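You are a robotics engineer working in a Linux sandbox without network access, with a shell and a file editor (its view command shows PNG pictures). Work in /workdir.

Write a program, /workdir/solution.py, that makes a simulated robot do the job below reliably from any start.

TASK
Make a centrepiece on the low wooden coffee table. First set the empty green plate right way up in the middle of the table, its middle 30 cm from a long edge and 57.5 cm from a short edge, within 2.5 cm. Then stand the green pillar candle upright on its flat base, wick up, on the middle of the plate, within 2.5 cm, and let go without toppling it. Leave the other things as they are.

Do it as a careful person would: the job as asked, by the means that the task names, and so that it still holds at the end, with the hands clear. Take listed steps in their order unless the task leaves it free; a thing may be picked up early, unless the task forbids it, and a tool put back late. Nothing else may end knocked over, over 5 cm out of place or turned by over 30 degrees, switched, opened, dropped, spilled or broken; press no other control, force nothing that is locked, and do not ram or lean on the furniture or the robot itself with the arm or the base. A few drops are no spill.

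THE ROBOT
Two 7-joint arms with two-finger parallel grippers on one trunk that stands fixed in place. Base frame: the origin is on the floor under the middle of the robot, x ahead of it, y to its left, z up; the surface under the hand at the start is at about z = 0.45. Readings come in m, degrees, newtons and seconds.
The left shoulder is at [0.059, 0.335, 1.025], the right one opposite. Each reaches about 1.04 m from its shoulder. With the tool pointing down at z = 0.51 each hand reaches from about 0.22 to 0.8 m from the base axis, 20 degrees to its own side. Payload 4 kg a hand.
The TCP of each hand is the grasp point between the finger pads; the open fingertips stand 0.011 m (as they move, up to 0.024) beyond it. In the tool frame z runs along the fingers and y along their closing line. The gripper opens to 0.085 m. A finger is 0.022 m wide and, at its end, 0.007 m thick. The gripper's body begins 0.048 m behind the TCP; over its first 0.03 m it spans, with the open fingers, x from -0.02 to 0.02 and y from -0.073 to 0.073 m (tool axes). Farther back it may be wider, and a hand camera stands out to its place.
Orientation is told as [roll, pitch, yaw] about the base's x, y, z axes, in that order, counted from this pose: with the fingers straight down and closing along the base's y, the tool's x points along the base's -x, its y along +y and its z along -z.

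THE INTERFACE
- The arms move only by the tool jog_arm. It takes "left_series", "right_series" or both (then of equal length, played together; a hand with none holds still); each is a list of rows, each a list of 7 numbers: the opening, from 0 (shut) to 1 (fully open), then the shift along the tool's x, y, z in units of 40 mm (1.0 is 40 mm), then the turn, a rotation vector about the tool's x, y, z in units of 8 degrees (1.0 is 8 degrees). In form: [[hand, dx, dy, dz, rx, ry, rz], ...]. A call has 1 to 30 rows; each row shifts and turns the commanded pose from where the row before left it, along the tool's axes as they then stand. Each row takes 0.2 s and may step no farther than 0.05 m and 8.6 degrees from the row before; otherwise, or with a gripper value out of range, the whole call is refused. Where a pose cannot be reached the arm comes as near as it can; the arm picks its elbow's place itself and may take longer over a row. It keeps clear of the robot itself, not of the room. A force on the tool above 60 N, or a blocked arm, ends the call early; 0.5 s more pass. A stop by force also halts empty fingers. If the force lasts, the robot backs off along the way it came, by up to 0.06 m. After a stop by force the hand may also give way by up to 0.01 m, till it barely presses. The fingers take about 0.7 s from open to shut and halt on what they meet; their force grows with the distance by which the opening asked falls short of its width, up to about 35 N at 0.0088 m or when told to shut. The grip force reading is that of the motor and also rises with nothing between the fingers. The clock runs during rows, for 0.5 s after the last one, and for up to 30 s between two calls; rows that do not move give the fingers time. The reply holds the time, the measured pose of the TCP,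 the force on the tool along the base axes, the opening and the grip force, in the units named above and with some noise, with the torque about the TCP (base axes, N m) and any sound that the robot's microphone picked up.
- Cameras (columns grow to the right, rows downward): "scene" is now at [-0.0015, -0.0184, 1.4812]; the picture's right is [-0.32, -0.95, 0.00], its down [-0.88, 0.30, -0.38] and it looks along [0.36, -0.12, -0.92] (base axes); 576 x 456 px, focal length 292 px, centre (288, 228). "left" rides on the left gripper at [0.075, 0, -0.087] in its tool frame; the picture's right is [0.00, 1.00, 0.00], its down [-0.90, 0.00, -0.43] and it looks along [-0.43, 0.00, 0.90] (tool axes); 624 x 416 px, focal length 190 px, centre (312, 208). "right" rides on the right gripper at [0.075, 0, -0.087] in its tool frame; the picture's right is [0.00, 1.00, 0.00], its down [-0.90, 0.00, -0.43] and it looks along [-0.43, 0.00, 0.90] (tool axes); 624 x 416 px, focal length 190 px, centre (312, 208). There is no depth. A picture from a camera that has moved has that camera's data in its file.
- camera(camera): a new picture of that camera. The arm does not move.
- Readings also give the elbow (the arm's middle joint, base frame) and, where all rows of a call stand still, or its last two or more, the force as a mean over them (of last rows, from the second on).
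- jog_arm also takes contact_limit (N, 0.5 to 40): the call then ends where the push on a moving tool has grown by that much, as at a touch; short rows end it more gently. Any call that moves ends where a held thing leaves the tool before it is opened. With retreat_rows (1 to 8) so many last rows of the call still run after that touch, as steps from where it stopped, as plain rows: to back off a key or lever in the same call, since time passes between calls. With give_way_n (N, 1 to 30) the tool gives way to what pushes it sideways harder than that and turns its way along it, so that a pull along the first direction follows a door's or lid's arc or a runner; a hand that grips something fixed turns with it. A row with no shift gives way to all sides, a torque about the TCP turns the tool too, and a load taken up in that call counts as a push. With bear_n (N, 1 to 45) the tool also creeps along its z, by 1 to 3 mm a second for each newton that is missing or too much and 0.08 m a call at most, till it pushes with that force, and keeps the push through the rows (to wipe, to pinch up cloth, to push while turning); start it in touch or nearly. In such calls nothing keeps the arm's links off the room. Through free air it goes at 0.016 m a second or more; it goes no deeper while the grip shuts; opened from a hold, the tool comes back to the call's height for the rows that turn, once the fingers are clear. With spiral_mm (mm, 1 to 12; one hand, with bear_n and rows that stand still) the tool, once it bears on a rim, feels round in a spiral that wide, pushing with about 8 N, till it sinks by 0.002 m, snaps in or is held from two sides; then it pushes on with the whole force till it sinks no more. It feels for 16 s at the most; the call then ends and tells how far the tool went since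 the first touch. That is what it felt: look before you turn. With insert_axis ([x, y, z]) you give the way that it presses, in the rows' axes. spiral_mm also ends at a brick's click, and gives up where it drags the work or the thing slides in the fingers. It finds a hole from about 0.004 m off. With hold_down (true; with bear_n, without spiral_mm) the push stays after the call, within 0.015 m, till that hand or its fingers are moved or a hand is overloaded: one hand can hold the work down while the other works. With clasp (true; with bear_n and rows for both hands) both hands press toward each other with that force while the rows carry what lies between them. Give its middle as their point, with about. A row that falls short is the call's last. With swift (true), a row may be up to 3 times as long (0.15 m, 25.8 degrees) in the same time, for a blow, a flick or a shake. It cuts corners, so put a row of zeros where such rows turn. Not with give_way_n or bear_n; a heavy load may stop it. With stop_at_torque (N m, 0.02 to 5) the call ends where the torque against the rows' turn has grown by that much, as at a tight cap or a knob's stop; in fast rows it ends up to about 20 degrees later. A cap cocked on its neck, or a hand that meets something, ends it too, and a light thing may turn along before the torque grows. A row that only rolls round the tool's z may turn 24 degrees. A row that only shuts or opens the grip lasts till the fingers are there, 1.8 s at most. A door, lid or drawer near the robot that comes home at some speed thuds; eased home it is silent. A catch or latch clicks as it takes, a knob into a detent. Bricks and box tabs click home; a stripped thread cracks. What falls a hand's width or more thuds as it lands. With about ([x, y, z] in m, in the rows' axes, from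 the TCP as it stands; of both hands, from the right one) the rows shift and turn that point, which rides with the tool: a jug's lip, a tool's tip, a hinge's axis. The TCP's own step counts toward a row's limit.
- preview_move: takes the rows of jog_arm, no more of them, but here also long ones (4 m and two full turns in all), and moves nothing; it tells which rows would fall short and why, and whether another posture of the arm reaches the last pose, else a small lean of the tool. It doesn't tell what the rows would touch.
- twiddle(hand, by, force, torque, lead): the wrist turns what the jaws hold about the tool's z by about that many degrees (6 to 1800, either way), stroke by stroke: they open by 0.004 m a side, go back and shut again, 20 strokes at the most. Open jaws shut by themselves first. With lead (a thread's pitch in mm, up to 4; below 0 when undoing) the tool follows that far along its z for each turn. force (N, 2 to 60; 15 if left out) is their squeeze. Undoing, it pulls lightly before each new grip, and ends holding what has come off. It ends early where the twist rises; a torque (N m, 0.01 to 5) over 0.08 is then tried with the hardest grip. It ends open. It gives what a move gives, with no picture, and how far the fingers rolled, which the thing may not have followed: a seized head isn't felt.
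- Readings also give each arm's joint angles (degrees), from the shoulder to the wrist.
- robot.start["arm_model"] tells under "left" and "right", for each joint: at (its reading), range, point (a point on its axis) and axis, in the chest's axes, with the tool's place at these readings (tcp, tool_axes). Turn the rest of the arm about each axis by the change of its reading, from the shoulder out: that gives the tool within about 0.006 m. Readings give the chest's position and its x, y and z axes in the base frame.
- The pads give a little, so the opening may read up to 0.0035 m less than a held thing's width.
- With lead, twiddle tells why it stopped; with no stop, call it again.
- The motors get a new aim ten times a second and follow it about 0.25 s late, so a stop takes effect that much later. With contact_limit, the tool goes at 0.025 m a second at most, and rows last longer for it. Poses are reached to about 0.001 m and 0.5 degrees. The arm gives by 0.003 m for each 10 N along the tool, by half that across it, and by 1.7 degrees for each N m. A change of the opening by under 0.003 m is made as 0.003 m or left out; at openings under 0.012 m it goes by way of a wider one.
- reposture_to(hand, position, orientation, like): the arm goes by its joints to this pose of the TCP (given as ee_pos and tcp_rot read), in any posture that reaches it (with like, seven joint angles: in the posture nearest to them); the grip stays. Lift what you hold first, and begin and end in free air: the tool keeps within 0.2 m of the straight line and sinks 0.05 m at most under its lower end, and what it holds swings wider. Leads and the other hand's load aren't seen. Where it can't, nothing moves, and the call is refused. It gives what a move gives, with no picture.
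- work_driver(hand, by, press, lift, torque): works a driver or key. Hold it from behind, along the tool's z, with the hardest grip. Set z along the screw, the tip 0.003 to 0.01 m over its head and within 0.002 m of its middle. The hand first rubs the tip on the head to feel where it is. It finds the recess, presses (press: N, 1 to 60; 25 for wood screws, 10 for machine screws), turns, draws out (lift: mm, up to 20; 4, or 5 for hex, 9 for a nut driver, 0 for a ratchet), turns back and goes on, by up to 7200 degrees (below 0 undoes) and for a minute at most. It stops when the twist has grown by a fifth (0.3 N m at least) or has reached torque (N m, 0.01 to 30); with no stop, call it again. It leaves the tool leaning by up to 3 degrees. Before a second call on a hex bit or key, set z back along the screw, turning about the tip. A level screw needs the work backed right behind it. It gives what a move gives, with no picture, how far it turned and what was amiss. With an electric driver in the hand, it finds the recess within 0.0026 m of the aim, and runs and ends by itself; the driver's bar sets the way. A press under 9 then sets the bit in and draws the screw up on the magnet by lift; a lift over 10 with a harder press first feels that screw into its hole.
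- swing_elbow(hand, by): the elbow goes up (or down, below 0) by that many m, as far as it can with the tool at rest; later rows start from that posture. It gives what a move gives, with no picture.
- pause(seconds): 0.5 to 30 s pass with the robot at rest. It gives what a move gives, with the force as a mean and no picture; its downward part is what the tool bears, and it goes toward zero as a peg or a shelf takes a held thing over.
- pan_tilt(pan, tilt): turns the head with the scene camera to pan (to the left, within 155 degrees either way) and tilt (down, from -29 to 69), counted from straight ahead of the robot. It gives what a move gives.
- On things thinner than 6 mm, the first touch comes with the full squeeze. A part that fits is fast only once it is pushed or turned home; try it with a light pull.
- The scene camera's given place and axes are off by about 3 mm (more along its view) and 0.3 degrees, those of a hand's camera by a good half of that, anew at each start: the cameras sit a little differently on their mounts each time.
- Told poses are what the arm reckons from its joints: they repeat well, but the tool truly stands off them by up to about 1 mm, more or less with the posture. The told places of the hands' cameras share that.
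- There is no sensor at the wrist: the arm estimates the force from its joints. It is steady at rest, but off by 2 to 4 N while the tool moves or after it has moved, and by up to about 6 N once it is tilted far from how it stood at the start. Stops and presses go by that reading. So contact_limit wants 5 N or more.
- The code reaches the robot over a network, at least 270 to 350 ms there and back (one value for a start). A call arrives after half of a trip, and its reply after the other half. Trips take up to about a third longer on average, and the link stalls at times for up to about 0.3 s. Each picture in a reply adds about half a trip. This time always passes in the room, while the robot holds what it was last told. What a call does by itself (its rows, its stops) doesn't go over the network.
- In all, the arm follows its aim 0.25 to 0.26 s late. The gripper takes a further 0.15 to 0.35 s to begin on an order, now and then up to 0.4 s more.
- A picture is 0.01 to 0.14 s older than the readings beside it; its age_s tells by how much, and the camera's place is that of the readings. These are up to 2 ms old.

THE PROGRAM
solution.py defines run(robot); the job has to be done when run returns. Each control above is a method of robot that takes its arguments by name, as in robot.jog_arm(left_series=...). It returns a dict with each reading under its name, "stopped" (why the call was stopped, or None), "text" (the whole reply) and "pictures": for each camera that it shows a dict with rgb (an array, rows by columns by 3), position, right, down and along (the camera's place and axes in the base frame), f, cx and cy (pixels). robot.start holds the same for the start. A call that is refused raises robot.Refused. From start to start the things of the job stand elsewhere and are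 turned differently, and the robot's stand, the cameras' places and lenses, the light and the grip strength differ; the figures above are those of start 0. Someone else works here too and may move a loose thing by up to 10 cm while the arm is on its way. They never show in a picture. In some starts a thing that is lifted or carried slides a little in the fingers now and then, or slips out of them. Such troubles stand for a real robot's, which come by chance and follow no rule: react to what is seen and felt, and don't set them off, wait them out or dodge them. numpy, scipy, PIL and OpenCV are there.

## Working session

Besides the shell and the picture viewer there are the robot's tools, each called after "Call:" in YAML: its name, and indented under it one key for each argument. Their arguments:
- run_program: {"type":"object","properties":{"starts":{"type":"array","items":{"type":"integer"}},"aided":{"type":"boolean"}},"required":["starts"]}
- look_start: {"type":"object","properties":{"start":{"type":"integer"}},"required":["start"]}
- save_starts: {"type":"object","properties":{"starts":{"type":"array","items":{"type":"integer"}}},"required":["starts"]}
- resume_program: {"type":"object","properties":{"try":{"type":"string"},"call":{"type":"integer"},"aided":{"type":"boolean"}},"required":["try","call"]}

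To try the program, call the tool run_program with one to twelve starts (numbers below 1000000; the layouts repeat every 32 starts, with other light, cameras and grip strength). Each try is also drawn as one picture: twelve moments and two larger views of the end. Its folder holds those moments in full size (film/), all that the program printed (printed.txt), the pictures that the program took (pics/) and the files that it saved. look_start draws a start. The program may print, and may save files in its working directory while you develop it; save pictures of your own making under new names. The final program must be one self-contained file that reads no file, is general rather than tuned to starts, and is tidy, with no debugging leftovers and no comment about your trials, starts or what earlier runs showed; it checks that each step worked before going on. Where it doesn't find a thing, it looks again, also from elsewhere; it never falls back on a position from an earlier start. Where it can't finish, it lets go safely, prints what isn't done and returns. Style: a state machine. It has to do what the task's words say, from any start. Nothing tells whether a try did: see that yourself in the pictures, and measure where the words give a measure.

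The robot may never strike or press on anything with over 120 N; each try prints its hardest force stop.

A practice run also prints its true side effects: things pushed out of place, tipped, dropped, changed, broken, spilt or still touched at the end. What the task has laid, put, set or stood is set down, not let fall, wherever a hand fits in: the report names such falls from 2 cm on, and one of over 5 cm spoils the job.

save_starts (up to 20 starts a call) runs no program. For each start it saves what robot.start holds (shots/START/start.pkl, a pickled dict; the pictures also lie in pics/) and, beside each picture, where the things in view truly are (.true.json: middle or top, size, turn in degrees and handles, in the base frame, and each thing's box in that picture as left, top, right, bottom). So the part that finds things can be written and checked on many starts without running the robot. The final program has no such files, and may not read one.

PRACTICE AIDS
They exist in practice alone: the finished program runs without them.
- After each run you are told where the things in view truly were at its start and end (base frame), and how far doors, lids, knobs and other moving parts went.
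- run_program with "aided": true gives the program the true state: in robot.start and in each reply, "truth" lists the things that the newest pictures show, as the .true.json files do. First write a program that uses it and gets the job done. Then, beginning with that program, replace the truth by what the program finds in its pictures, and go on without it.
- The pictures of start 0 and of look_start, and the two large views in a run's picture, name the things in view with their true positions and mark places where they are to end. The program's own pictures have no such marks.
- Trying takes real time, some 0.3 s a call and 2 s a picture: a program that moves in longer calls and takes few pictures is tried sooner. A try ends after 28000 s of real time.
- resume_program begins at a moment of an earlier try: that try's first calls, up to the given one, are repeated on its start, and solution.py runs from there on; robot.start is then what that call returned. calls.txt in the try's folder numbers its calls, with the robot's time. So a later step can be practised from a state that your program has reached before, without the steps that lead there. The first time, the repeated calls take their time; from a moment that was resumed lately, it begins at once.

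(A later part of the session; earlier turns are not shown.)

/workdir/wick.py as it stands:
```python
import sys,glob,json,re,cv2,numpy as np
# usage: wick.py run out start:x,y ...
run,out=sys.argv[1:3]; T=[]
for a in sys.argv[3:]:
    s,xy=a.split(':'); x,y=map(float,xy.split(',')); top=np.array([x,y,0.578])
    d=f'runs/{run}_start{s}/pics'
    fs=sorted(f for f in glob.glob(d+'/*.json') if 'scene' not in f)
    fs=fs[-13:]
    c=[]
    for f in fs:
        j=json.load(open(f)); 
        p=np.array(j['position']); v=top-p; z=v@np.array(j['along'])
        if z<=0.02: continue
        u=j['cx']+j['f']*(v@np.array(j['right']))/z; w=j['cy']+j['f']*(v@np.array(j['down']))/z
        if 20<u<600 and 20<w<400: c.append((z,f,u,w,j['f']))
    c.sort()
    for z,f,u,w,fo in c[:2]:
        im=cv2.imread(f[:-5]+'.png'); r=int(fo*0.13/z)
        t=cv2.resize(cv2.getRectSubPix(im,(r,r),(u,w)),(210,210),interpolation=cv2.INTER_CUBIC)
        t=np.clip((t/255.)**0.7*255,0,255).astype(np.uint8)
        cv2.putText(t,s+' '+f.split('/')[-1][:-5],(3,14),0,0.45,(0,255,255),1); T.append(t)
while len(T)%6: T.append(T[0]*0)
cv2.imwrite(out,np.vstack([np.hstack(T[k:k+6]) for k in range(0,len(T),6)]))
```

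Call:
run_program:
  starts: [1024,1027,1032,1033,1034,1038,1039,1040,1041,1042,1045,1046]
  aided: false

```text
start 1024: the program ran to its end; ended at 340 s after 217 calls; force stops 0; side effects: none; picture: runs/034_start1024/film.png
truly, at the start (base frame, m): side plate middle [0.525, 0.03, 0.461], turned -46.0 degrees; coffee table top top [0.477, -0.159, 0.45], turned -45.0 degrees; pillar candle middle [0.538, -0.183, 0.483], turned -46.0 degrees
truly, at the end (base frame, m): side plate middle [0.477, -0.158, 0.461], turned -46.0 degrees; coffee table top top [0.477, -0.159, 0.45], turned -45.0 degrees; pillar candle middle [0.481, -0.16, 0.515], turned 69.0 degrees; lever nutcracker lever middle [0.176, -0.431, 0.62], turned to 0.0 degrees (shut 0.0, open 75.0)
truly, parts that move: lever nutcracker lever turns from 0 (shut) to 75 (open) degrees: 0 at the start, 0 to 0 on the way, 0 at the end; television remote power key slides from 0 (shut) to 3 (open) mm: -0 at the start, -0 to -0 on the way, -0 at the end; television remote channel key slides from 0 (shut) to 3 (open) mm: -0 at the start, -0 to -0 on the way, -0 at the end
The right hand moves the candle to [ 0.336 -0.299  0.51 ].
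The left hand moves the plate to [ 0.477 -0.158  0.461].
The right hand moves the candle to [ 0.479 -0.158  0.515].
The centrepiece is made.

start 1027: the program ran to its end; ended at 321 s after 215 calls; force stops 0; side effects: none; picture: runs/034_start1027/film.png
truly, at the start (base frame, m): side plate middle [0.378, -0.032, 0.461], turned 92.0 degrees; coffee table top top [0.513, -0.124, 0.45], turned -45.0 degrees; pillar candle middle [0.605, -0.111, 0.483], turned -46.0 degrees; lever nutcracker lever middle [0.212, -0.395, 0.62], turned to 0.0 degrees (shut 0.0, open 75.0)
truly, at the end (base frame, m): side plate middle [0.513, -0.118, 0.461], turned 107.0 degrees; coffee table top top [0.513, -0.124, 0.45], turned -45.0 degrees; pillar candle middle [0.514, -0.117, 0.515], turned 60.0 degrees; lever nutcracker lever middle [0.212, -0.395, 0.62], turned to 0.0 degrees (shut 0.0, open 75.0)
truly, parts that move: lever nutcracker lever turns from 0 (shut) to 75 (open) degrees: 0 at the start, 0 to 0 on the way, 0 at the end; television remote channel key slides from 0 (shut) to 3 (open) mm: -0 at the start, -0 to -0 on the way, -0 at the end
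The right hand moves the candle to [ 0.44  -0.334  0.51 ].
The left hand moves the plate to [ 0.511 -0.122  0.461].
The left hand moves the candle to [ 0.513 -0.118  0.515].
The centrepiece is made.

start 1032: the program ran to its end; ended at 421 s after 266 calls; force stops 0; side effects: none; picture: runs/034_start1032/film.png
truly, at the start (base frame, m): side plate middle [0.697, 0.191, 0.461], turned -66.0 degrees; coffee table top top [0.513, -0.124, 0.45], turned -45.0 degrees; pillar candle middle [0.659, -0.061, 0.483], turned -46.0 degrees
truly, at the end (base frame, m): side plate middle [0.516, -0.125, 0.461], turned -47.0 degrees; coffee table top top [0.513, -0.124, 0.45], turned -45.0 degrees; pillar candle middle [0.517, -0.124, 0.515], turned -175.0 degrees; lever nutcracker lever middle [0.212, -0.395, 0.62], turned to 0.0 degrees (shut 0.0, open 75.0)
truly, parts that move: lever nutcracker lever turns from 0 (shut) to 75 (open) degrees: 0 at the start, 0 to 0 on the way, 0 at the end; television remote power key slides from 0 (shut) to 3 (open) mm: -0 at the start, -0 to -0 on the way, -0 at the end; television remote channel key slides from 0 (shut) to 3 (open) mm: -0 at the start, -0 to -0 on the way, -0 at the end
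The right hand moves the candle to [ 0.724 -0.157  0.51 ].
The right hand moves the plate to [ 0.512 -0.122  0.461].
Setback in CARRY: the plate has slipped out of the fingers.
The right hand moves the plate to [ 0.512 -0.122  0.461].
The right hand moves the candle to [ 0.516 -0.124  0.515].
The centrepiece is made.

start 1033: the program ran to its end; ended at 290 s after 198 calls; force stops 0; side effects: none; picture: runs/034_start1033/film.png
truly, at the start (base frame, m): side plate middle [0.64, 0.025, 0.461], turned -27.0 degrees; coffee table top top [0.513, -0.124, 0.45], turned -45.0 degrees; pillar candle middle [0.785, -0.005, 0.483], turned -23.0 degrees
truly, at the end (base frame, m): side plate middle [0.514, -0.118, 0.461], turned -57.0 degrees; coffee table top top [0.513, -0.124, 0.45], turned -45.0 degrees; pillar candle middle [0.517, -0.124, 0.515], turned 15.0 degrees; lever nutcracker lever middle [0.212, -0.395, 0.62], turned to 0.0 degrees (shut 0.0, open 75.0)
truly, parts that move: lever nutcracker lever turns from 0 (shut) to 75 (open) degrees: 0 at the start, 0 to 0 on the way, 0 at the end; television remote channel key slides from 0 (shut) to 3 (open) mm: -0 at the start, -0 to -0 on the way, -0 at the end; television remote power key slides from 0 (shut) to 3 (open) mm: -0 at the start, -0 to -0 on the way, -0 at the end
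The left hand moves the plate to [ 0.511 -0.122  0.461].
The right hand moves the candle to [ 0.513 -0.118  0.515].
Setback in GRASP: the candle does not sit well in the fingers.
The right hand moves the candle to [ 0.513 -0.118  0.515].
The centrepiece is made.

start 1034: the program ran to its end; ended at 240 s after 154 calls; force stops 0; side effects: none; picture: runs/034_start1034/film.png
truly, at the start (base frame, m): side plate middle [0.718, 0.241, 0.461], turned 111.0 degrees; coffee table top top [0.513, -0.124, 0.45], turned -45.0 degrees; pillar candle middle [0.729, 0.009, 0.483], turned -46.0 degrees
truly, at the end (base frame, m): side plate middle [0.514, -0.122, 0.461], turned 127.0 degrees; coffee table top top [0.513, -0.124, 0.45], turned -45.0 degrees; pillar candle middle [0.515, -0.121, 0.515], turned -160.0 degrees; lever nutcracker lever middle [0.212, -0.395, 0.62], turned to 0.0 degrees (shut 0.0, open 75.0)
truly, parts that move: lever nutcracker lever turns from 0 (shut) to 75 (open) degrees: 0 at the start, 0 to 0 on the way, 0 at the end; television remote power key slides from 0 (shut) to 3 (open) mm: -0 at the start, -0 to -0 on the way, -0 at the end; television remote channel key slides from 0 (shut) to 3 (open) mm: -0 at the start, -0 to -0 on the way, -0 at the end
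The right hand moves the plate to [ 0.513 -0.12   0.461].
The right hand moves the candle to [ 0.514 -0.12   0.515].
The centrepiece is made.

start 1038: the program ran to its end; ended at 234 s after 153 calls; force stops 0; side effects: none; picture: runs/034_start1038/film.png
truly, at the start (base frame, m): side plate middle [0.723, 0.217, 0.461], turned -112.0 degrees; coffee table top top [0.513, -0.194, 0.45], turned -45.0 degrees; pillar candle middle [0.725, -0.066, 0.483], turned -46.0 degrees
truly, at the end (base frame, m): side plate middle [0.519, -0.194, 0.461], turned -97.0 degrees; coffee table top top [0.513, -0.194, 0.45], turned -45.0 degrees; pillar candle middle [0.518, -0.193, 0.515], turned -161.0 degrees; lever nutcracker lever middle [0.212, -0.466, 0.62], turned to 0.0 degrees (shut 0.0, open 75.0)
truly, parts that move: lever nutcracker lever turns from 0 (shut) to 75 (open) degrees: 0 at the start, 0 to 0 on the way, 0 at the end; television remote power key slides from 0 (shut) to 3 (open) mm: -0 at the start, -0 to -0 on the way, -0 at the end; television remote channel key slides from 0 (shut) to 3 (open) mm: -0 at the start, -0 to -0 on the way, -0 at the end
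The right hand moves the plate to [ 0.51  -0.193  0.461].
The right hand moves the candle to [ 0.517 -0.193  0.515].
The centrepiece is made.

start 1039: the program ran to its end; ended at 400 s after 253 calls; force stops 0; side effects: none; picture: runs/034_start1039/film.png
truly, at the start (base frame, m): side plate middle [0.498, 0.067, 0.461], turned 42.0 degrees; coffee table top top [0.65, -0.125, 0.45], turned 0.0 degrees; pillar candle middle [0.71, 0.015, 0.483], turned -1.0 degrees
truly, at the end (base frame, m): side plate middle [0.654, -0.125, 0.461], turned 72.0 degrees; coffee table top top [0.65, -0.125, 0.45], turned 0.0 degrees; pillar candle middle [0.654, -0.126, 0.515], turned 34.0 degrees; lever nutcracker lever middle [0.629, -0.53, 0.62], turned to 0.0 degrees (shut 0.0, open 75.0)
truly, parts that move: lever nutcracker lever turns from 0 (shut) to 75 (open) degrees: 0 at the start, 0 to 0 on the way, 0 at the end; television remote channel key slides from 0 (shut) to 3 (open) mm: -0 at the start, -0 to -0 on the way, -0 at the end
The right hand moves the candle to [ 0.524 -0.298  0.51 ].
The left hand moves the plate to [ 0.649 -0.123  0.461].
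Setback in REACH: the plate is no longer where it was.
The left hand moves the plate to [ 0.649 -0.123  0.461].
The left hand moves the candle to [ 0.654 -0.125  0.515].
The centrepiece is made.

start 1040: the program ran to its end; ended at 230 s after 152 calls; force stops 0; side effects: none; picture: runs/034_start1040/film.png
truly, at the start (base frame, m): side plate middle [0.595, 0.089, 0.461], turned -91.0 degrees; coffee table top top [0.513, -0.194, 0.45], turned -45.0 degrees; pillar candle middle [0.761, -0.025, 0.483], turned -46.0 degrees
truly, at the end (base frame, m): side plate middle [0.516, -0.199, 0.461], turned -91.0 degrees; coffee table top top [0.513, -0.194, 0.45], turned -45.0 degrees; pillar candle middle [0.517, -0.198, 0.515], turned -155.0 degrees; lever nutcracker lever middle [0.212, -0.466, 0.62], turned to 0.0 degrees (shut 0.0, open 75.0)
truly, parts that move: lever nutcracker lever turns from 0 (shut) to 75 (open) degrees: 0 at the start, 0 to 0 on the way, 0 at the end; television remote power key slides from 0 (shut) to 3 (open) mm: -0 at the start, -0 to -0 on the way, -0 at the end; television remote channel key slides from 0 (shut) to 3 (open) mm: -0 at the start, -0 to -0 on the way, -0 at the end
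The right hand moves the plate to [ 0.512 -0.194  0.461].
The right hand moves the candle to [ 0.516 -0.199  0.515].
The centrepiece is made.

start 1041: the program ran to its end; ended at 378 s after 255 calls; force stops 0; side effects: none; picture: runs/034_start1041/film.png
truly, at the start (base frame, m): side plate middle [0.371, -0.082, 0.461], turned -87.0 degrees; coffee table top top [0.513, -0.124, 0.45], turned -45.0 degrees; pillar candle middle [0.649, -0.071, 0.483], turned -46.0 degrees
truly, at the end (base frame, m): side plate middle [0.514, -0.121, 0.461], turned -117.0 degrees; coffee table top top [0.513, -0.124, 0.45], turned -45.0 degrees; pillar candle middle [0.513, -0.12, 0.515], turned -131.0 degrees; lever nutcracker lever middle [0.212, -0.395, 0.62], turned to 0.0 degrees (shut 0.0, open 75.0)
truly, parts that move: lever nutcracker lever turns from 0 (shut) to 75 (open) degrees: 0 at the start, 0 to 0 on the way, 0 at the end; television remote channel key slides from 0 (shut) to 3 (open) mm: -0 at the start, -0 to -0 on the way, -0 at the end; television remote power key slides from 0 (shut) to 3 (open) mm: -0 at the start, -0 to -0 on the way, -0 at the end
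The right hand moves the candle to [0.511 0.089 0.51 ].
The right hand moves the plate to [ 0.511 -0.124  0.461].
The left hand moves the candle to [ 0.513 -0.121  0.515].
Setback in REACH: the candle is no longer where it was.
The left hand moves the candle to [ 0.513 -0.121  0.515].
The centrepiece is made.

start 1042: the program ran to its end; ended at 396 s after 267 calls; force stops 0; side effects: none; picture: runs/034_start1042/film.png
truly, at the start (base frame, m): side plate middle [0.578, 0.1, 0.461], turned -56.0 degrees; coffee table top top [0.548, -0.159, 0.45], turned -45.0 degrees; pillar candle middle [0.635, -0.156, 0.483], turned -46.0 degrees
truly, at the end (base frame, m): side plate middle [0.546, -0.163, 0.461], turned -56.0 degrees; coffee table top top [0.548, -0.159, 0.45], turned -45.0 degrees; pillar candle middle [0.546, -0.162, 0.515], turned 31.0 degrees; lever nutcracker lever middle [0.247, -0.431, 0.62], turned to 0.0 degrees (shut 0.0, open 75.0)
truly, parts that move: lever nutcracker lever turns from 0 (shut) to 75 (open) degrees: 0 at the start, 0 to 0 on the way, 0 at the end; television remote power key slides from 0 (shut) to 3 (open) mm: -0 at the start, -0 to -0 on the way, -0 at the end; television remote channel key slides from 0 (shut) to 3 (open) mm: -0 at the start, -0 to -0 on the way, -0 at the end
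The right hand moves the candle to [ 0.388 -0.283  0.51 ].
The left hand moves the plate to [ 0.547 -0.159  0.461].
The left hand moves the candle to [ 0.547 -0.163  0.515].
Setback in CARRY: the candle has slipped out of the fingers.
The left hand moves the candle to [ 0.546 -0.162  0.515].
The centrepiece is made.

start 1045: the program ran to its end; ended at 330 s after 216 calls; force stops 0; side effects: none; picture: runs/034_start1045/film.png
truly, at the start (base frame, m): side plate middle [0.707, -0.101, 0.461], turned 108.0 degrees; coffee table top top [0.825, 0.05, 0.45], turned 90.0 degrees; pillar candle middle [0.698, 0.11, 0.483], turned 89.0 degrees; food can middle [0.571, 0.13, 0.504], turned 90.0 degrees; television remote channel key middle [0.483, 0.208, 0.472], slid to -0.0 (shut 0.0, open 0.003)
truly, at the end (base frame, m): side plate middle [0.827, 0.046, 0.461], turned 106.0 degrees; coffee table top top [0.825, 0.05, 0.45], turned 90.0 degrees; pillar candle middle [0.826, 0.046, 0.515], turned 136.0 degrees
truly, parts that move: television remote channel key slides from 0 (shut) to 3 (open) mm: -0 at the start, -0 to -0 on the way, -0 at the end; television remote power key slides from 0 (shut) to 3 (open) mm: -0 at the start, -0 to -0 on the way, -0 at the end; lever nutcracker lever turns from 0 (shut) to 75 (open) degrees: 0 at the start, 0 to 0 on the way, 0 at the end
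The left hand moves the candle to [0.728 0.222 0.51 ].
The right hand moves the plate to [0.827 0.047 0.461].
The left hand moves the candle to [0.825 0.045 0.515].
The centrepiece is made.

start 1046: the program ran to its end; ended at 348 s after 219 calls; force stops 0; side effects: none; picture: runs/034_start1046/film.png
truly, at the start (base frame, m): side plate middle [0.639, 0.182, 0.461], turned -6.0 degrees; coffee table top top [0.513, -0.124, 0.45], turned -45.0 degrees; pillar candle middle [0.655, -0.066, 0.483], turned -46.0 degrees
truly, at the end (base frame, m): side plate middle [0.515, -0.12, 0.461], turned -6.0 degrees; coffee table top top [0.513, -0.124, 0.45], turned -45.0 degrees; pillar candle middle [0.516, -0.12, 0.515], turned -172.0 degrees; lever nutcracker lever middle [0.212, -0.395, 0.62], turned to 0.0 degrees (shut 0.0, open 75.0)
truly, parts that move: lever nutcracker lever turns from 0 (shut) to 75 (open) degrees: 0 at the start, 0 to 0 on the way, 0 at the end; television remote power key slides from 0 (shut) to 3 (open) mm: -0 at the start, -0 to -0 on the way, -0 at the end; television remote channel key slides from 0 (shut) to 3 (open) mm: -0 at the start, -0 to -0 on the way, -0 at the end
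The right hand moves the candle to [ 0.707 -0.175  0.51 ].
The right hand moves the plate to [ 0.513 -0.122  0.461].
The right hand moves the candle to [ 0.516 -0.121  0.515].
The centrepiece is made.
```

```bash
cd /workdir; python wick.py 034 v/w.png 1024:0.481,-0.16 1027:0.514,-0.117 1032:0.517,-0.124 1033:0.517,-0.124 1034:0.515,-0.121 1038:0.518,-0.193 1039:0.654,-0.126 1040:0.517,-0.198 1041:0.513,-0.12 1042:0.546,-0.162 1045:0.826,0.046 1046:0.516,-0.12; cat runs/034_start1032/calls.txt | sed -n 85,150p | cut -c1-150
```

```text
85 152.9 s camera
86 156.2 s jog_arm
87 156.5 s camera
88 157.0 s camera
89 157.5 s camera
90 166.6 s jog_arm
91 170.5 s reposture_to
92 174.4 s reposture_to
93 175.3 s jog_arm
94 175.7 s preview_move
95 176.0 s camera
96 176.5 s camera
97 177.0 s camera
98 179.6 s jog_arm
99 179.9 s camera
100 180.4 s camera
101 180.9 s camera
102 184.9 s jog_arm
103 185.2 s camera
104 185.7 s camera
105 186.2 s camera
106 188.7 s jog_arm
107 190.6 s jog_arm
108 192.6 s jog_arm
109 192.9 s camera
110 193.4 s camera
111 193.9 s camera
112 196.2 s jog_arm
113 199.6 s jog_arm
114 201.2 s jog_arm
115 203.6 s jog_arm
116 204.9 s pan_tilt
117 206.3 s reposture_to
118 210.0 s reposture_to
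119 213.6 s reposture_to
120 215.8 s jog_arm
121 216.1 s camera
122 216.6 s camera
123 219.9 s jog_arm
124 220.2 s camera
125 220.6 s camera
126 223.7 s jog_arm
127 224.0 s camera
128 224.5 s camera
129 227.9 s jog_arm
130 228.2 s camera
131 228.7 s camera
132 231.8 s jog_arm
133 232.1 s camera
134 232.6 s camera
135 233.1 s camera
136 241.1 s jog_arm
137 245.0 s reposture_to
138 248.9 s reposture_to
139 249.9 s jog_arm
140 250.2 s preview_move
141 250.5 s camera
142 251.0 s camera
143 251.5 s camera
144 254.2 s jog_arm
145 254.5 s camera
146 255.0 s camera
147 255.5 s camera
148 259.4 s jog_arm
149 259.7 s camera
150 260.2 s camera
```

View /workdir/v/w.png

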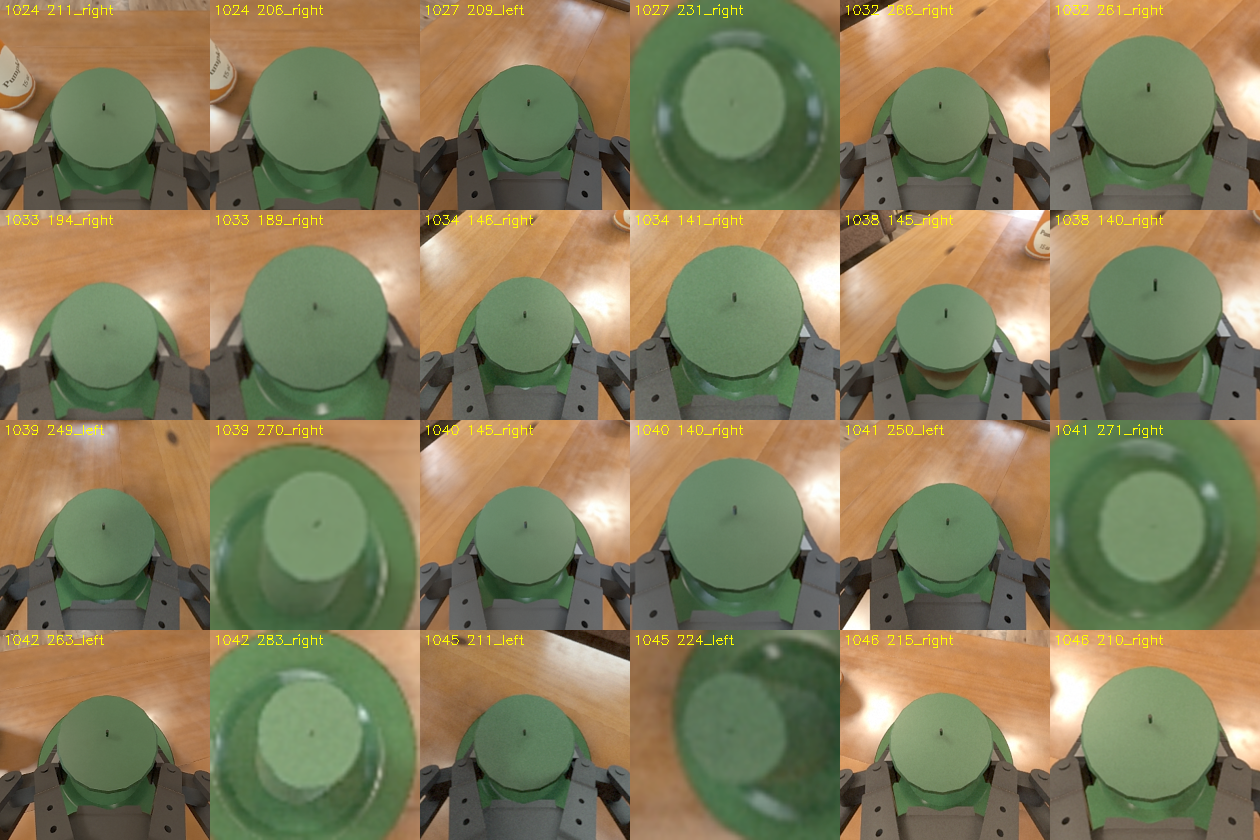

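Call:
run_program:
  starts: [1048,1049,1050,1052,1054,1057,1058,1062,1068,1085,1094,1126]
  aided: false

```text
start 1048: the program ran to its end; ended at 237 s after 153 calls; force stops 0; side effects: none; picture: runs/035_start1048/film.png
truly, at the start (base frame, m): side plate middle [0.769, 0.201, 0.461], turned -115.0 degrees; coffee table top top [0.548, -0.159, 0.45], turned -45.0 degrees; pillar candle middle [0.754, -0.032, 0.483], turned -46.0 degrees
truly, at the end (base frame, m): side plate middle [0.552, -0.161, 0.461], turned -86.0 degrees; coffee table top top [0.548, -0.159, 0.45], turned -45.0 degrees; pillar candle middle [0.554, -0.155, 0.515], turned -150.0 degrees; lever nutcracker lever middle [0.247, -0.431, 0.62], turned to 0.0 degrees (shut 0.0, open 75.0)
truly, parts that move: lever nutcracker lever turns from 0 (shut) to 75 (open) degrees: 0 at the start, 0 to 0 on the way, 0 at the end; television remote power key slides from 0 (shut) to 3 (open) mm: -0 at the start, -0 to -0 on the way, -0 at the end; television remote channel key slides from 0 (shut) to 3 (open) mm: -0 at the start, -0 to -0 on the way, -0 at the end
The right hand moves the plate to [ 0.548 -0.158  0.461].
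The right hand moves the candle to [ 0.553 -0.159  0.515].
The centrepiece is made.

start 1049: the program ran to its end; ended at 292 s after 194 calls; force stops 0; side effects: none; picture: runs/035_start1049/film.png
truly, at the start (base frame, m): side plate middle [0.582, 0.049, 0.461], turned 5.0 degrees; coffee table top top [0.513, -0.124, 0.45], turned -45.0 degrees; pillar candle middle [0.771, 0.05, 0.483], turned -46.0 degrees
truly, at the end (base frame, m): side plate middle [0.515, -0.12, 0.461], turned -11.0 degrees; coffee table top top [0.513, -0.124, 0.45], turned -45.0 degrees; pillar candle middle [0.515, -0.12, 0.515], turned 90.0 degrees; lever nutcracker lever middle [0.212, -0.395, 0.62], turned to 0.0 degrees (shut 0.0, open 75.0)
truly, parts that move: lever nutcracker lever turns from 0 (shut) to 75 (open) degrees: 0 at the start, 0 to 0 on the way, 0 at the end; television remote channel key slides from 0 (shut) to 3 (open) mm: -0 at the start, -0 to -0 on the way, -0 at the end
The left hand moves the plate to [ 0.512 -0.122  0.461].
The right hand moves the candle to [ 0.515 -0.12   0.515].
Setback in CARRY: the candle has slipped out of the fingers.
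The left hand moves the candle to [ 0.515 -0.12   0.515].
The centrepiece is made.

start 1050: the program ran to its end; ended at 409 s after 251 calls; force stops 0; side effects: none; picture: runs/035_start1050/film.png
truly, at the start (base frame, m): side plate middle [0.61, 0.096, 0.461], turned -175.0 degrees; coffee table top top [0.548, -0.159, 0.45], turned -45.0 degrees; pillar candle middle [0.701, -0.082, 0.483], turned -46.0 degrees
truly, at the end (base frame, m): side plate middle [0.552, -0.16, 0.461], turned -175.0 degrees; coffee table top top [0.548, -0.159, 0.45], turned -45.0 degrees; pillar candle middle [0.551, -0.158, 0.515], turned -161.0 degrees; lever nutcracker lever middle [0.247, -0.431, 0.62], turned to 0.0 degrees (shut 0.0, open 75.0)
truly, parts that move: lever nutcracker lever turns from 0 (shut) to 75 (open) degrees: 0 at the start, 0 to 0 on the way, 0 at the end; television remote channel key slides from 0 (shut) to 3 (open) mm: -0 at the start, -0 to -0 on the way, -0 at the end; television remote power key slides from 0 (shut) to 3 (open) mm: -0 at the start, -0 to -0 on the way, -0 at the end
The right hand moves the candle to [ 0.726 -0.23   0.51 ].
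The right hand moves the plate to [ 0.549 -0.159  0.461].
The right hand moves the candle to [ 0.553 -0.161  0.515].
Setback in REACH: the candle is no longer where it was.
The right hand moves the candle to [ 0.554 -0.161  0.515].
The centrepiece is made.

start 1052: the program ran to its end; ended at 229 s after 150 calls; force stops 0; side effects: none; picture: runs/035_start1052/film.png
truly, at the start (base frame, m): side plate middle [0.458, -0.033, 0.461], turned 84.0 degrees; coffee table top top [0.513, -0.124, 0.45], turned -45.0 degrees; pillar candle middle [0.722, -0.053, 0.483], turned -46.0 degrees
truly, at the end (base frame, m): side plate middle [0.514, -0.117, 0.461], turned 84.0 degrees; coffee table top top [0.513, -0.124, 0.45], turned -45.0 degrees; pillar candle middle [0.514, -0.119, 0.515], turned -155.0 degrees; lever nutcracker lever middle [0.212, -0.395, 0.62], turned to 0.0 degrees (shut 0.0, open 75.0)
truly, parts that move: lever nutcracker lever turns from 0 (shut) to 75 (open) degrees: 0 at the start, 0 to 0 on the way, 0 at the end; television remote channel key slides from 0 (shut) to 3 (open) mm: -0 at the start, -0 to -0 on the way, -0 at the end
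The left hand moves the plate to [ 0.512 -0.122  0.461].
The right hand moves the candle to [ 0.513 -0.118  0.515].
The centrepiece is made.

start 1054: the program ran to its end; ended at 219 s after 150 calls; force stops 0; side effects: none; picture: runs/035_start1054/film.png
truly, at the start (base frame, m): side plate middle [0.627, 0.137, 0.461], turned -32.0 degrees; coffee table top top [0.513, -0.124, 0.45], turned -45.0 degrees; pillar candle middle [0.752, 0.032, 0.483], turned -46.0 degrees
truly, at the end (base frame, m): side plate middle [0.512, -0.12, 0.461], turned -47.0 degrees; coffee table top top [0.513, -0.124, 0.45], turned -45.0 degrees; pillar candle middle [0.512, -0.123, 0.515], turned -152.0 degrees; lever nutcracker lever middle [0.212, -0.395, 0.62], turned to 0.0 degrees (shut 0.0, open 75.0)
truly, parts that move: lever nutcracker lever turns from 0 (shut) to 75 (open) degrees: 0 at the start, 0 to 0 on the way, 0 at the end; television remote channel key slides from 0 (shut) to 3 (open) mm: -0 at the start, -0 to -0 on the way, -0 at the end
The left hand moves the plate to [ 0.512 -0.123  0.461].
The right hand moves the candle to [ 0.512 -0.12   0.515].
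The centrepiece is made.

start 1057: the program ran to its end; ended at 185 s after 104 calls; force stops 0; side effects: none; picture: runs/035_start1057/film.png
truly, at the start (base frame, m): side plate middle [0.59, -0.224, 0.461], turned -44.0 degrees; coffee table top top [0.548, -0.159, 0.45], turned -45.0 degrees; pillar candle middle [0.616, -0.191, 0.496], turned -46.0 degrees
truly, at the end (base frame, m): side plate middle [0.59, -0.224, 0.461], turned -44.0 degrees; coffee table top top [0.548, -0.159, 0.45], turned -45.0 degrees; pillar candle middle [0.616, -0.191, 0.496], turned -46.0 degrees; lever nutcracker lever middle [0.247, -0.431, 0.62], turned to 0.0 degrees (shut 0.0, open 75.0)
truly, parts that move: lever nutcracker lever turns from 0 (shut) to 75 (open) degrees: 0 at the start, 0 to 0 on the way, 0 at the end
The table, the plate or the candle is not found.
The table, the plate or the candle is not found.
The table, the plate or the candle is not found.
The table, the plate or the candle is not found.
The table, the plate or the candle is not found.
Not done: the plate is not seen right way up in the middle of the table; the candle is not seen upright on the middle of the plate.

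start 1058: the program ran to its end; ended at 230 s after 152 calls; force stops 0; side effects: none; picture: runs/035_start1058/film.png
truly, at the start (base frame, m): side plate middle [0.562, -0.032, 0.461], turned 123.0 degrees; coffee table top top [0.548, -0.159, 0.45], turned -45.0 degrees; pillar candle middle [0.758, -0.033, 0.483], turned -46.0 degrees
truly, at the end (base frame, m): side plate middle [0.545, -0.157, 0.461], turned 120.0 degrees; coffee table top top [0.548, -0.159, 0.45], turned -45.0 degrees; pillar candle middle [0.548, -0.154, 0.515], turned -146.0 degrees; lever nutcracker lever middle [0.247, -0.431, 0.62], turned to 0.0 degrees (shut 0.0, open 75.0)
truly, parts that move: lever nutcracker lever turns from 0 (shut) to 75 (open) degrees: 0 at the start, 0 to 0 on the way, 0 at the end; television remote power key slides from 0 (shut) to 3 (open) mm: -0 at the start, -0 to -0 on the way, -0 at the end; television remote channel key slides from 0 (shut) to 3 (open) mm: -0 at the start, -0 to -0 on the way, -0 at the end
The left hand moves the plate to [ 0.547 -0.158  0.461].
The right hand moves the candle to [ 0.546 -0.156  0.515].
The centrepiece is made.

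start 1062: the program ran to its end; ended at 252 s after 154 calls; force stops 0; side effects: none; picture: runs/035_start1062/film.png
truly, at the start (base frame, m): side plate middle [0.658, -0.048, 0.495], turned 93.0 degrees; coffee table top top [0.513, -0.124, 0.45], turned -45.0 degrees; pillar candle middle [0.73, -0.028, 0.482], turned -38.0 degrees
truly, at the end (base frame, m): side plate middle [0.519, -0.12, 0.461], turned 65.0 degrees; coffee table top top [0.513, -0.124, 0.45], turned -45.0 degrees; pillar candle middle [0.52, -0.117, 0.515], turned 50.0 degrees; lever nutcracker lever middle [0.212, -0.395, 0.62], turned to 0.0 degrees (shut 0.0, open 75.0)
truly, parts that move: lever nutcracker lever turns from 0 (shut) to 75 (open) degrees: 0 at the start, 0 to 0 on the way, 0 at the end; television remote channel key slides from 0 (shut) to 3 (open) mm: -0 at the start, -0 to -0 on the way, -0 at the end; television remote power key slides from 0 (shut) to 3 (open) mm: -0 at the start, -0 to -0 on the way, -0 at the end
The right hand moves the plate to [ 0.513 -0.122  0.461].
The right hand moves the candle to [ 0.52  -0.119  0.515].
The centrepiece is made.

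start 1068: the program ran to its end; ended at 432 s after 271 calls; force stops 0; side effects: none; picture: runs/035_start1068/film.png
truly, at the start (base frame, m): side plate middle [0.572, -0.154, 0.461], turned -170.0 degrees; coffee table top top [0.513, -0.124, 0.45], turned -45.0 degrees; pillar candle middle [0.612, -0.126, 0.497], turned -49.0 degrees; lever nutcracker lever middle [0.212, -0.395, 0.62], turned to 0.0 degrees (shut 0.0, open 75.0)
truly, at the end (base frame, m): side plate middle [0.507, -0.13, 0.461], turned -174.0 degrees; coffee table top top [0.513, -0.124, 0.45], turned -45.0 degrees; pillar candle middle [0.509, -0.131, 0.515], turned 26.0 degrees; lever nutcracker lever middle [0.212, -0.395, 0.62], turned to 0.0 degrees (shut 0.0, open 75.0)
truly, parts that move: lever nutcracker lever turns from 0 (shut) to 75 (open) degrees: 0 at the start, 0 to 0 on the way, 0 at the end; television remote channel key slides from 0 (shut) to 3 (open) mm: -0 at the start, -0 to -0 on the way, -0 at the end; television remote power key slides from 0 (shut) to 3 (open) mm: -0 at the start, -0 to -0 on the way, -0 at the end
The right hand moves the candle to [0.513 0.089 0.51 ].
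The right hand moves the plate to [ 0.513 -0.123  0.461].
The left hand moves the candle to [ 0.514 -0.127  0.515].
Setback in CARRY: the candle has slipped out of the fingers.
The left hand moves the candle to [ 0.508 -0.13   0.515].
The centrepiece is made.

start 1085: the program ran to its end; ended at 342 s after 217 calls; force stops 0; side effects: none; picture: runs/035_start1085/film.png
truly, at the start (base frame, m): side plate middle [0.557, -0.181, 0.461], turned 96.0 degrees; coffee table top top [0.477, -0.159, 0.45], turned -45.0 degrees; pillar candle middle [0.596, -0.14, 0.498], turned -48.0 degrees
truly, at the end (base frame, m): side plate middle [0.481, -0.162, 0.461], turned 97.0 degrees; coffee table top top [0.477, -0.159, 0.45], turned -45.0 degrees; pillar candle middle [0.483, -0.161, 0.515], turned -164.0 degrees; lever nutcracker lever middle [0.176, -0.431, 0.62], turned to 0.0 degrees (shut 0.0, open 75.0)
truly, parts that move: lever nutcracker lever turns from 0 (shut) to 75 (open) degrees: 0 at the start, 0 to 0 on the way, 0 at the end; television remote channel key slides from 0 (shut) to 3 (open) mm: -0 at the start, -0 to -0 on the way, -0 at the end; television remote power key slides from 0 (shut) to 3 (open) mm: -0 at the start, -0 to -0 on the way, -0 at the end
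The right hand moves the candle to [0.478 0.055 0.51 ].
The right hand moves the plate to [ 0.478 -0.157  0.461].
The left hand moves the candle to [ 0.483 -0.161  0.515].
The centrepiece is made.

start 1094: the program ran to its end; ended at 253 s after 156 calls; force stops 0; side effects: none; picture: runs/035_start1094/film.png
truly, at the start (base frame, m): side plate middle [0.658, -0.048, 0.495], turned 93.0 degrees; coffee table top top [0.513, -0.124, 0.45], turned -45.0 degrees; pillar candle middle [0.73, -0.028, 0.482], turned -38.0 degrees; lever nutcracker lever middle [0.212, -0.395, 0.62], turned to 0.0 degrees (shut 0.0, open 75.0)
truly, at the end (base frame, m): side plate middle [0.515, -0.122, 0.461], turned 65.0 degrees; coffee table top top [0.513, -0.124, 0.45], turned -45.0 degrees; pillar candle middle [0.515, -0.121, 0.515], turned -180.0 degrees; lever nutcracker lever middle [0.212, -0.395, 0.62], turned to 0.0 degrees (shut 0.0, open 75.0)
truly, parts that move: lever nutcracker lever turns from 0 (shut) to 75 (open) degrees: 0 at the start, 0 to 0 on the way, 0 at the end; television remote channel key slides from 0 (shut) to 3 (open) mm: -0 at the start, -0 to -0 on the way, -0 at the end
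The right hand moves the plate to [ 0.512 -0.12   0.461].
The right hand moves the candle to [ 0.515 -0.119  0.515].
The centrepiece is made.

start 1126: the program ran to its end; ended at 242 s after 154 calls; force stops 0; side effects: none; picture: runs/035_start1126/film.png
truly, at the start (base frame, m): side plate middle [0.658, -0.048, 0.495], turned 93.0 degrees; coffee table top top [0.513, -0.124, 0.45], turned -45.0 degrees; pillar candle middle [0.73, -0.028, 0.482], turned -38.0 degrees
truly, at the end (base frame, m): side plate middle [0.519, -0.122, 0.461], turned 48.0 degrees; coffee table top top [0.513, -0.124, 0.45], turned -45.0 degrees; pillar candle middle [0.52, -0.123, 0.515], turned -165.0 degrees; lever nutcracker lever middle [0.212, -0.395, 0.62], turned to 0.0 degrees (shut 0.0, open 75.0)
truly, parts that move: lever nutcracker lever turns from 0 (shut) to 75 (open) degrees: 0 at the start, 0 to 0 on the way, 0 at the end; television remote power key slides from 0 (shut) to 3 (open) mm: -0 at the start, -0 to -0 on the way, -0 at the end; television remote channel key slides from 0 (shut) to 3 (open) mm: -0 at the start, -0 to -0 on the way, -0 at the end
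The right hand moves the plate to [ 0.512 -0.12   0.461].
The right hand moves the candle to [ 0.519 -0.12   0.515].
The centrepiece is made.
```

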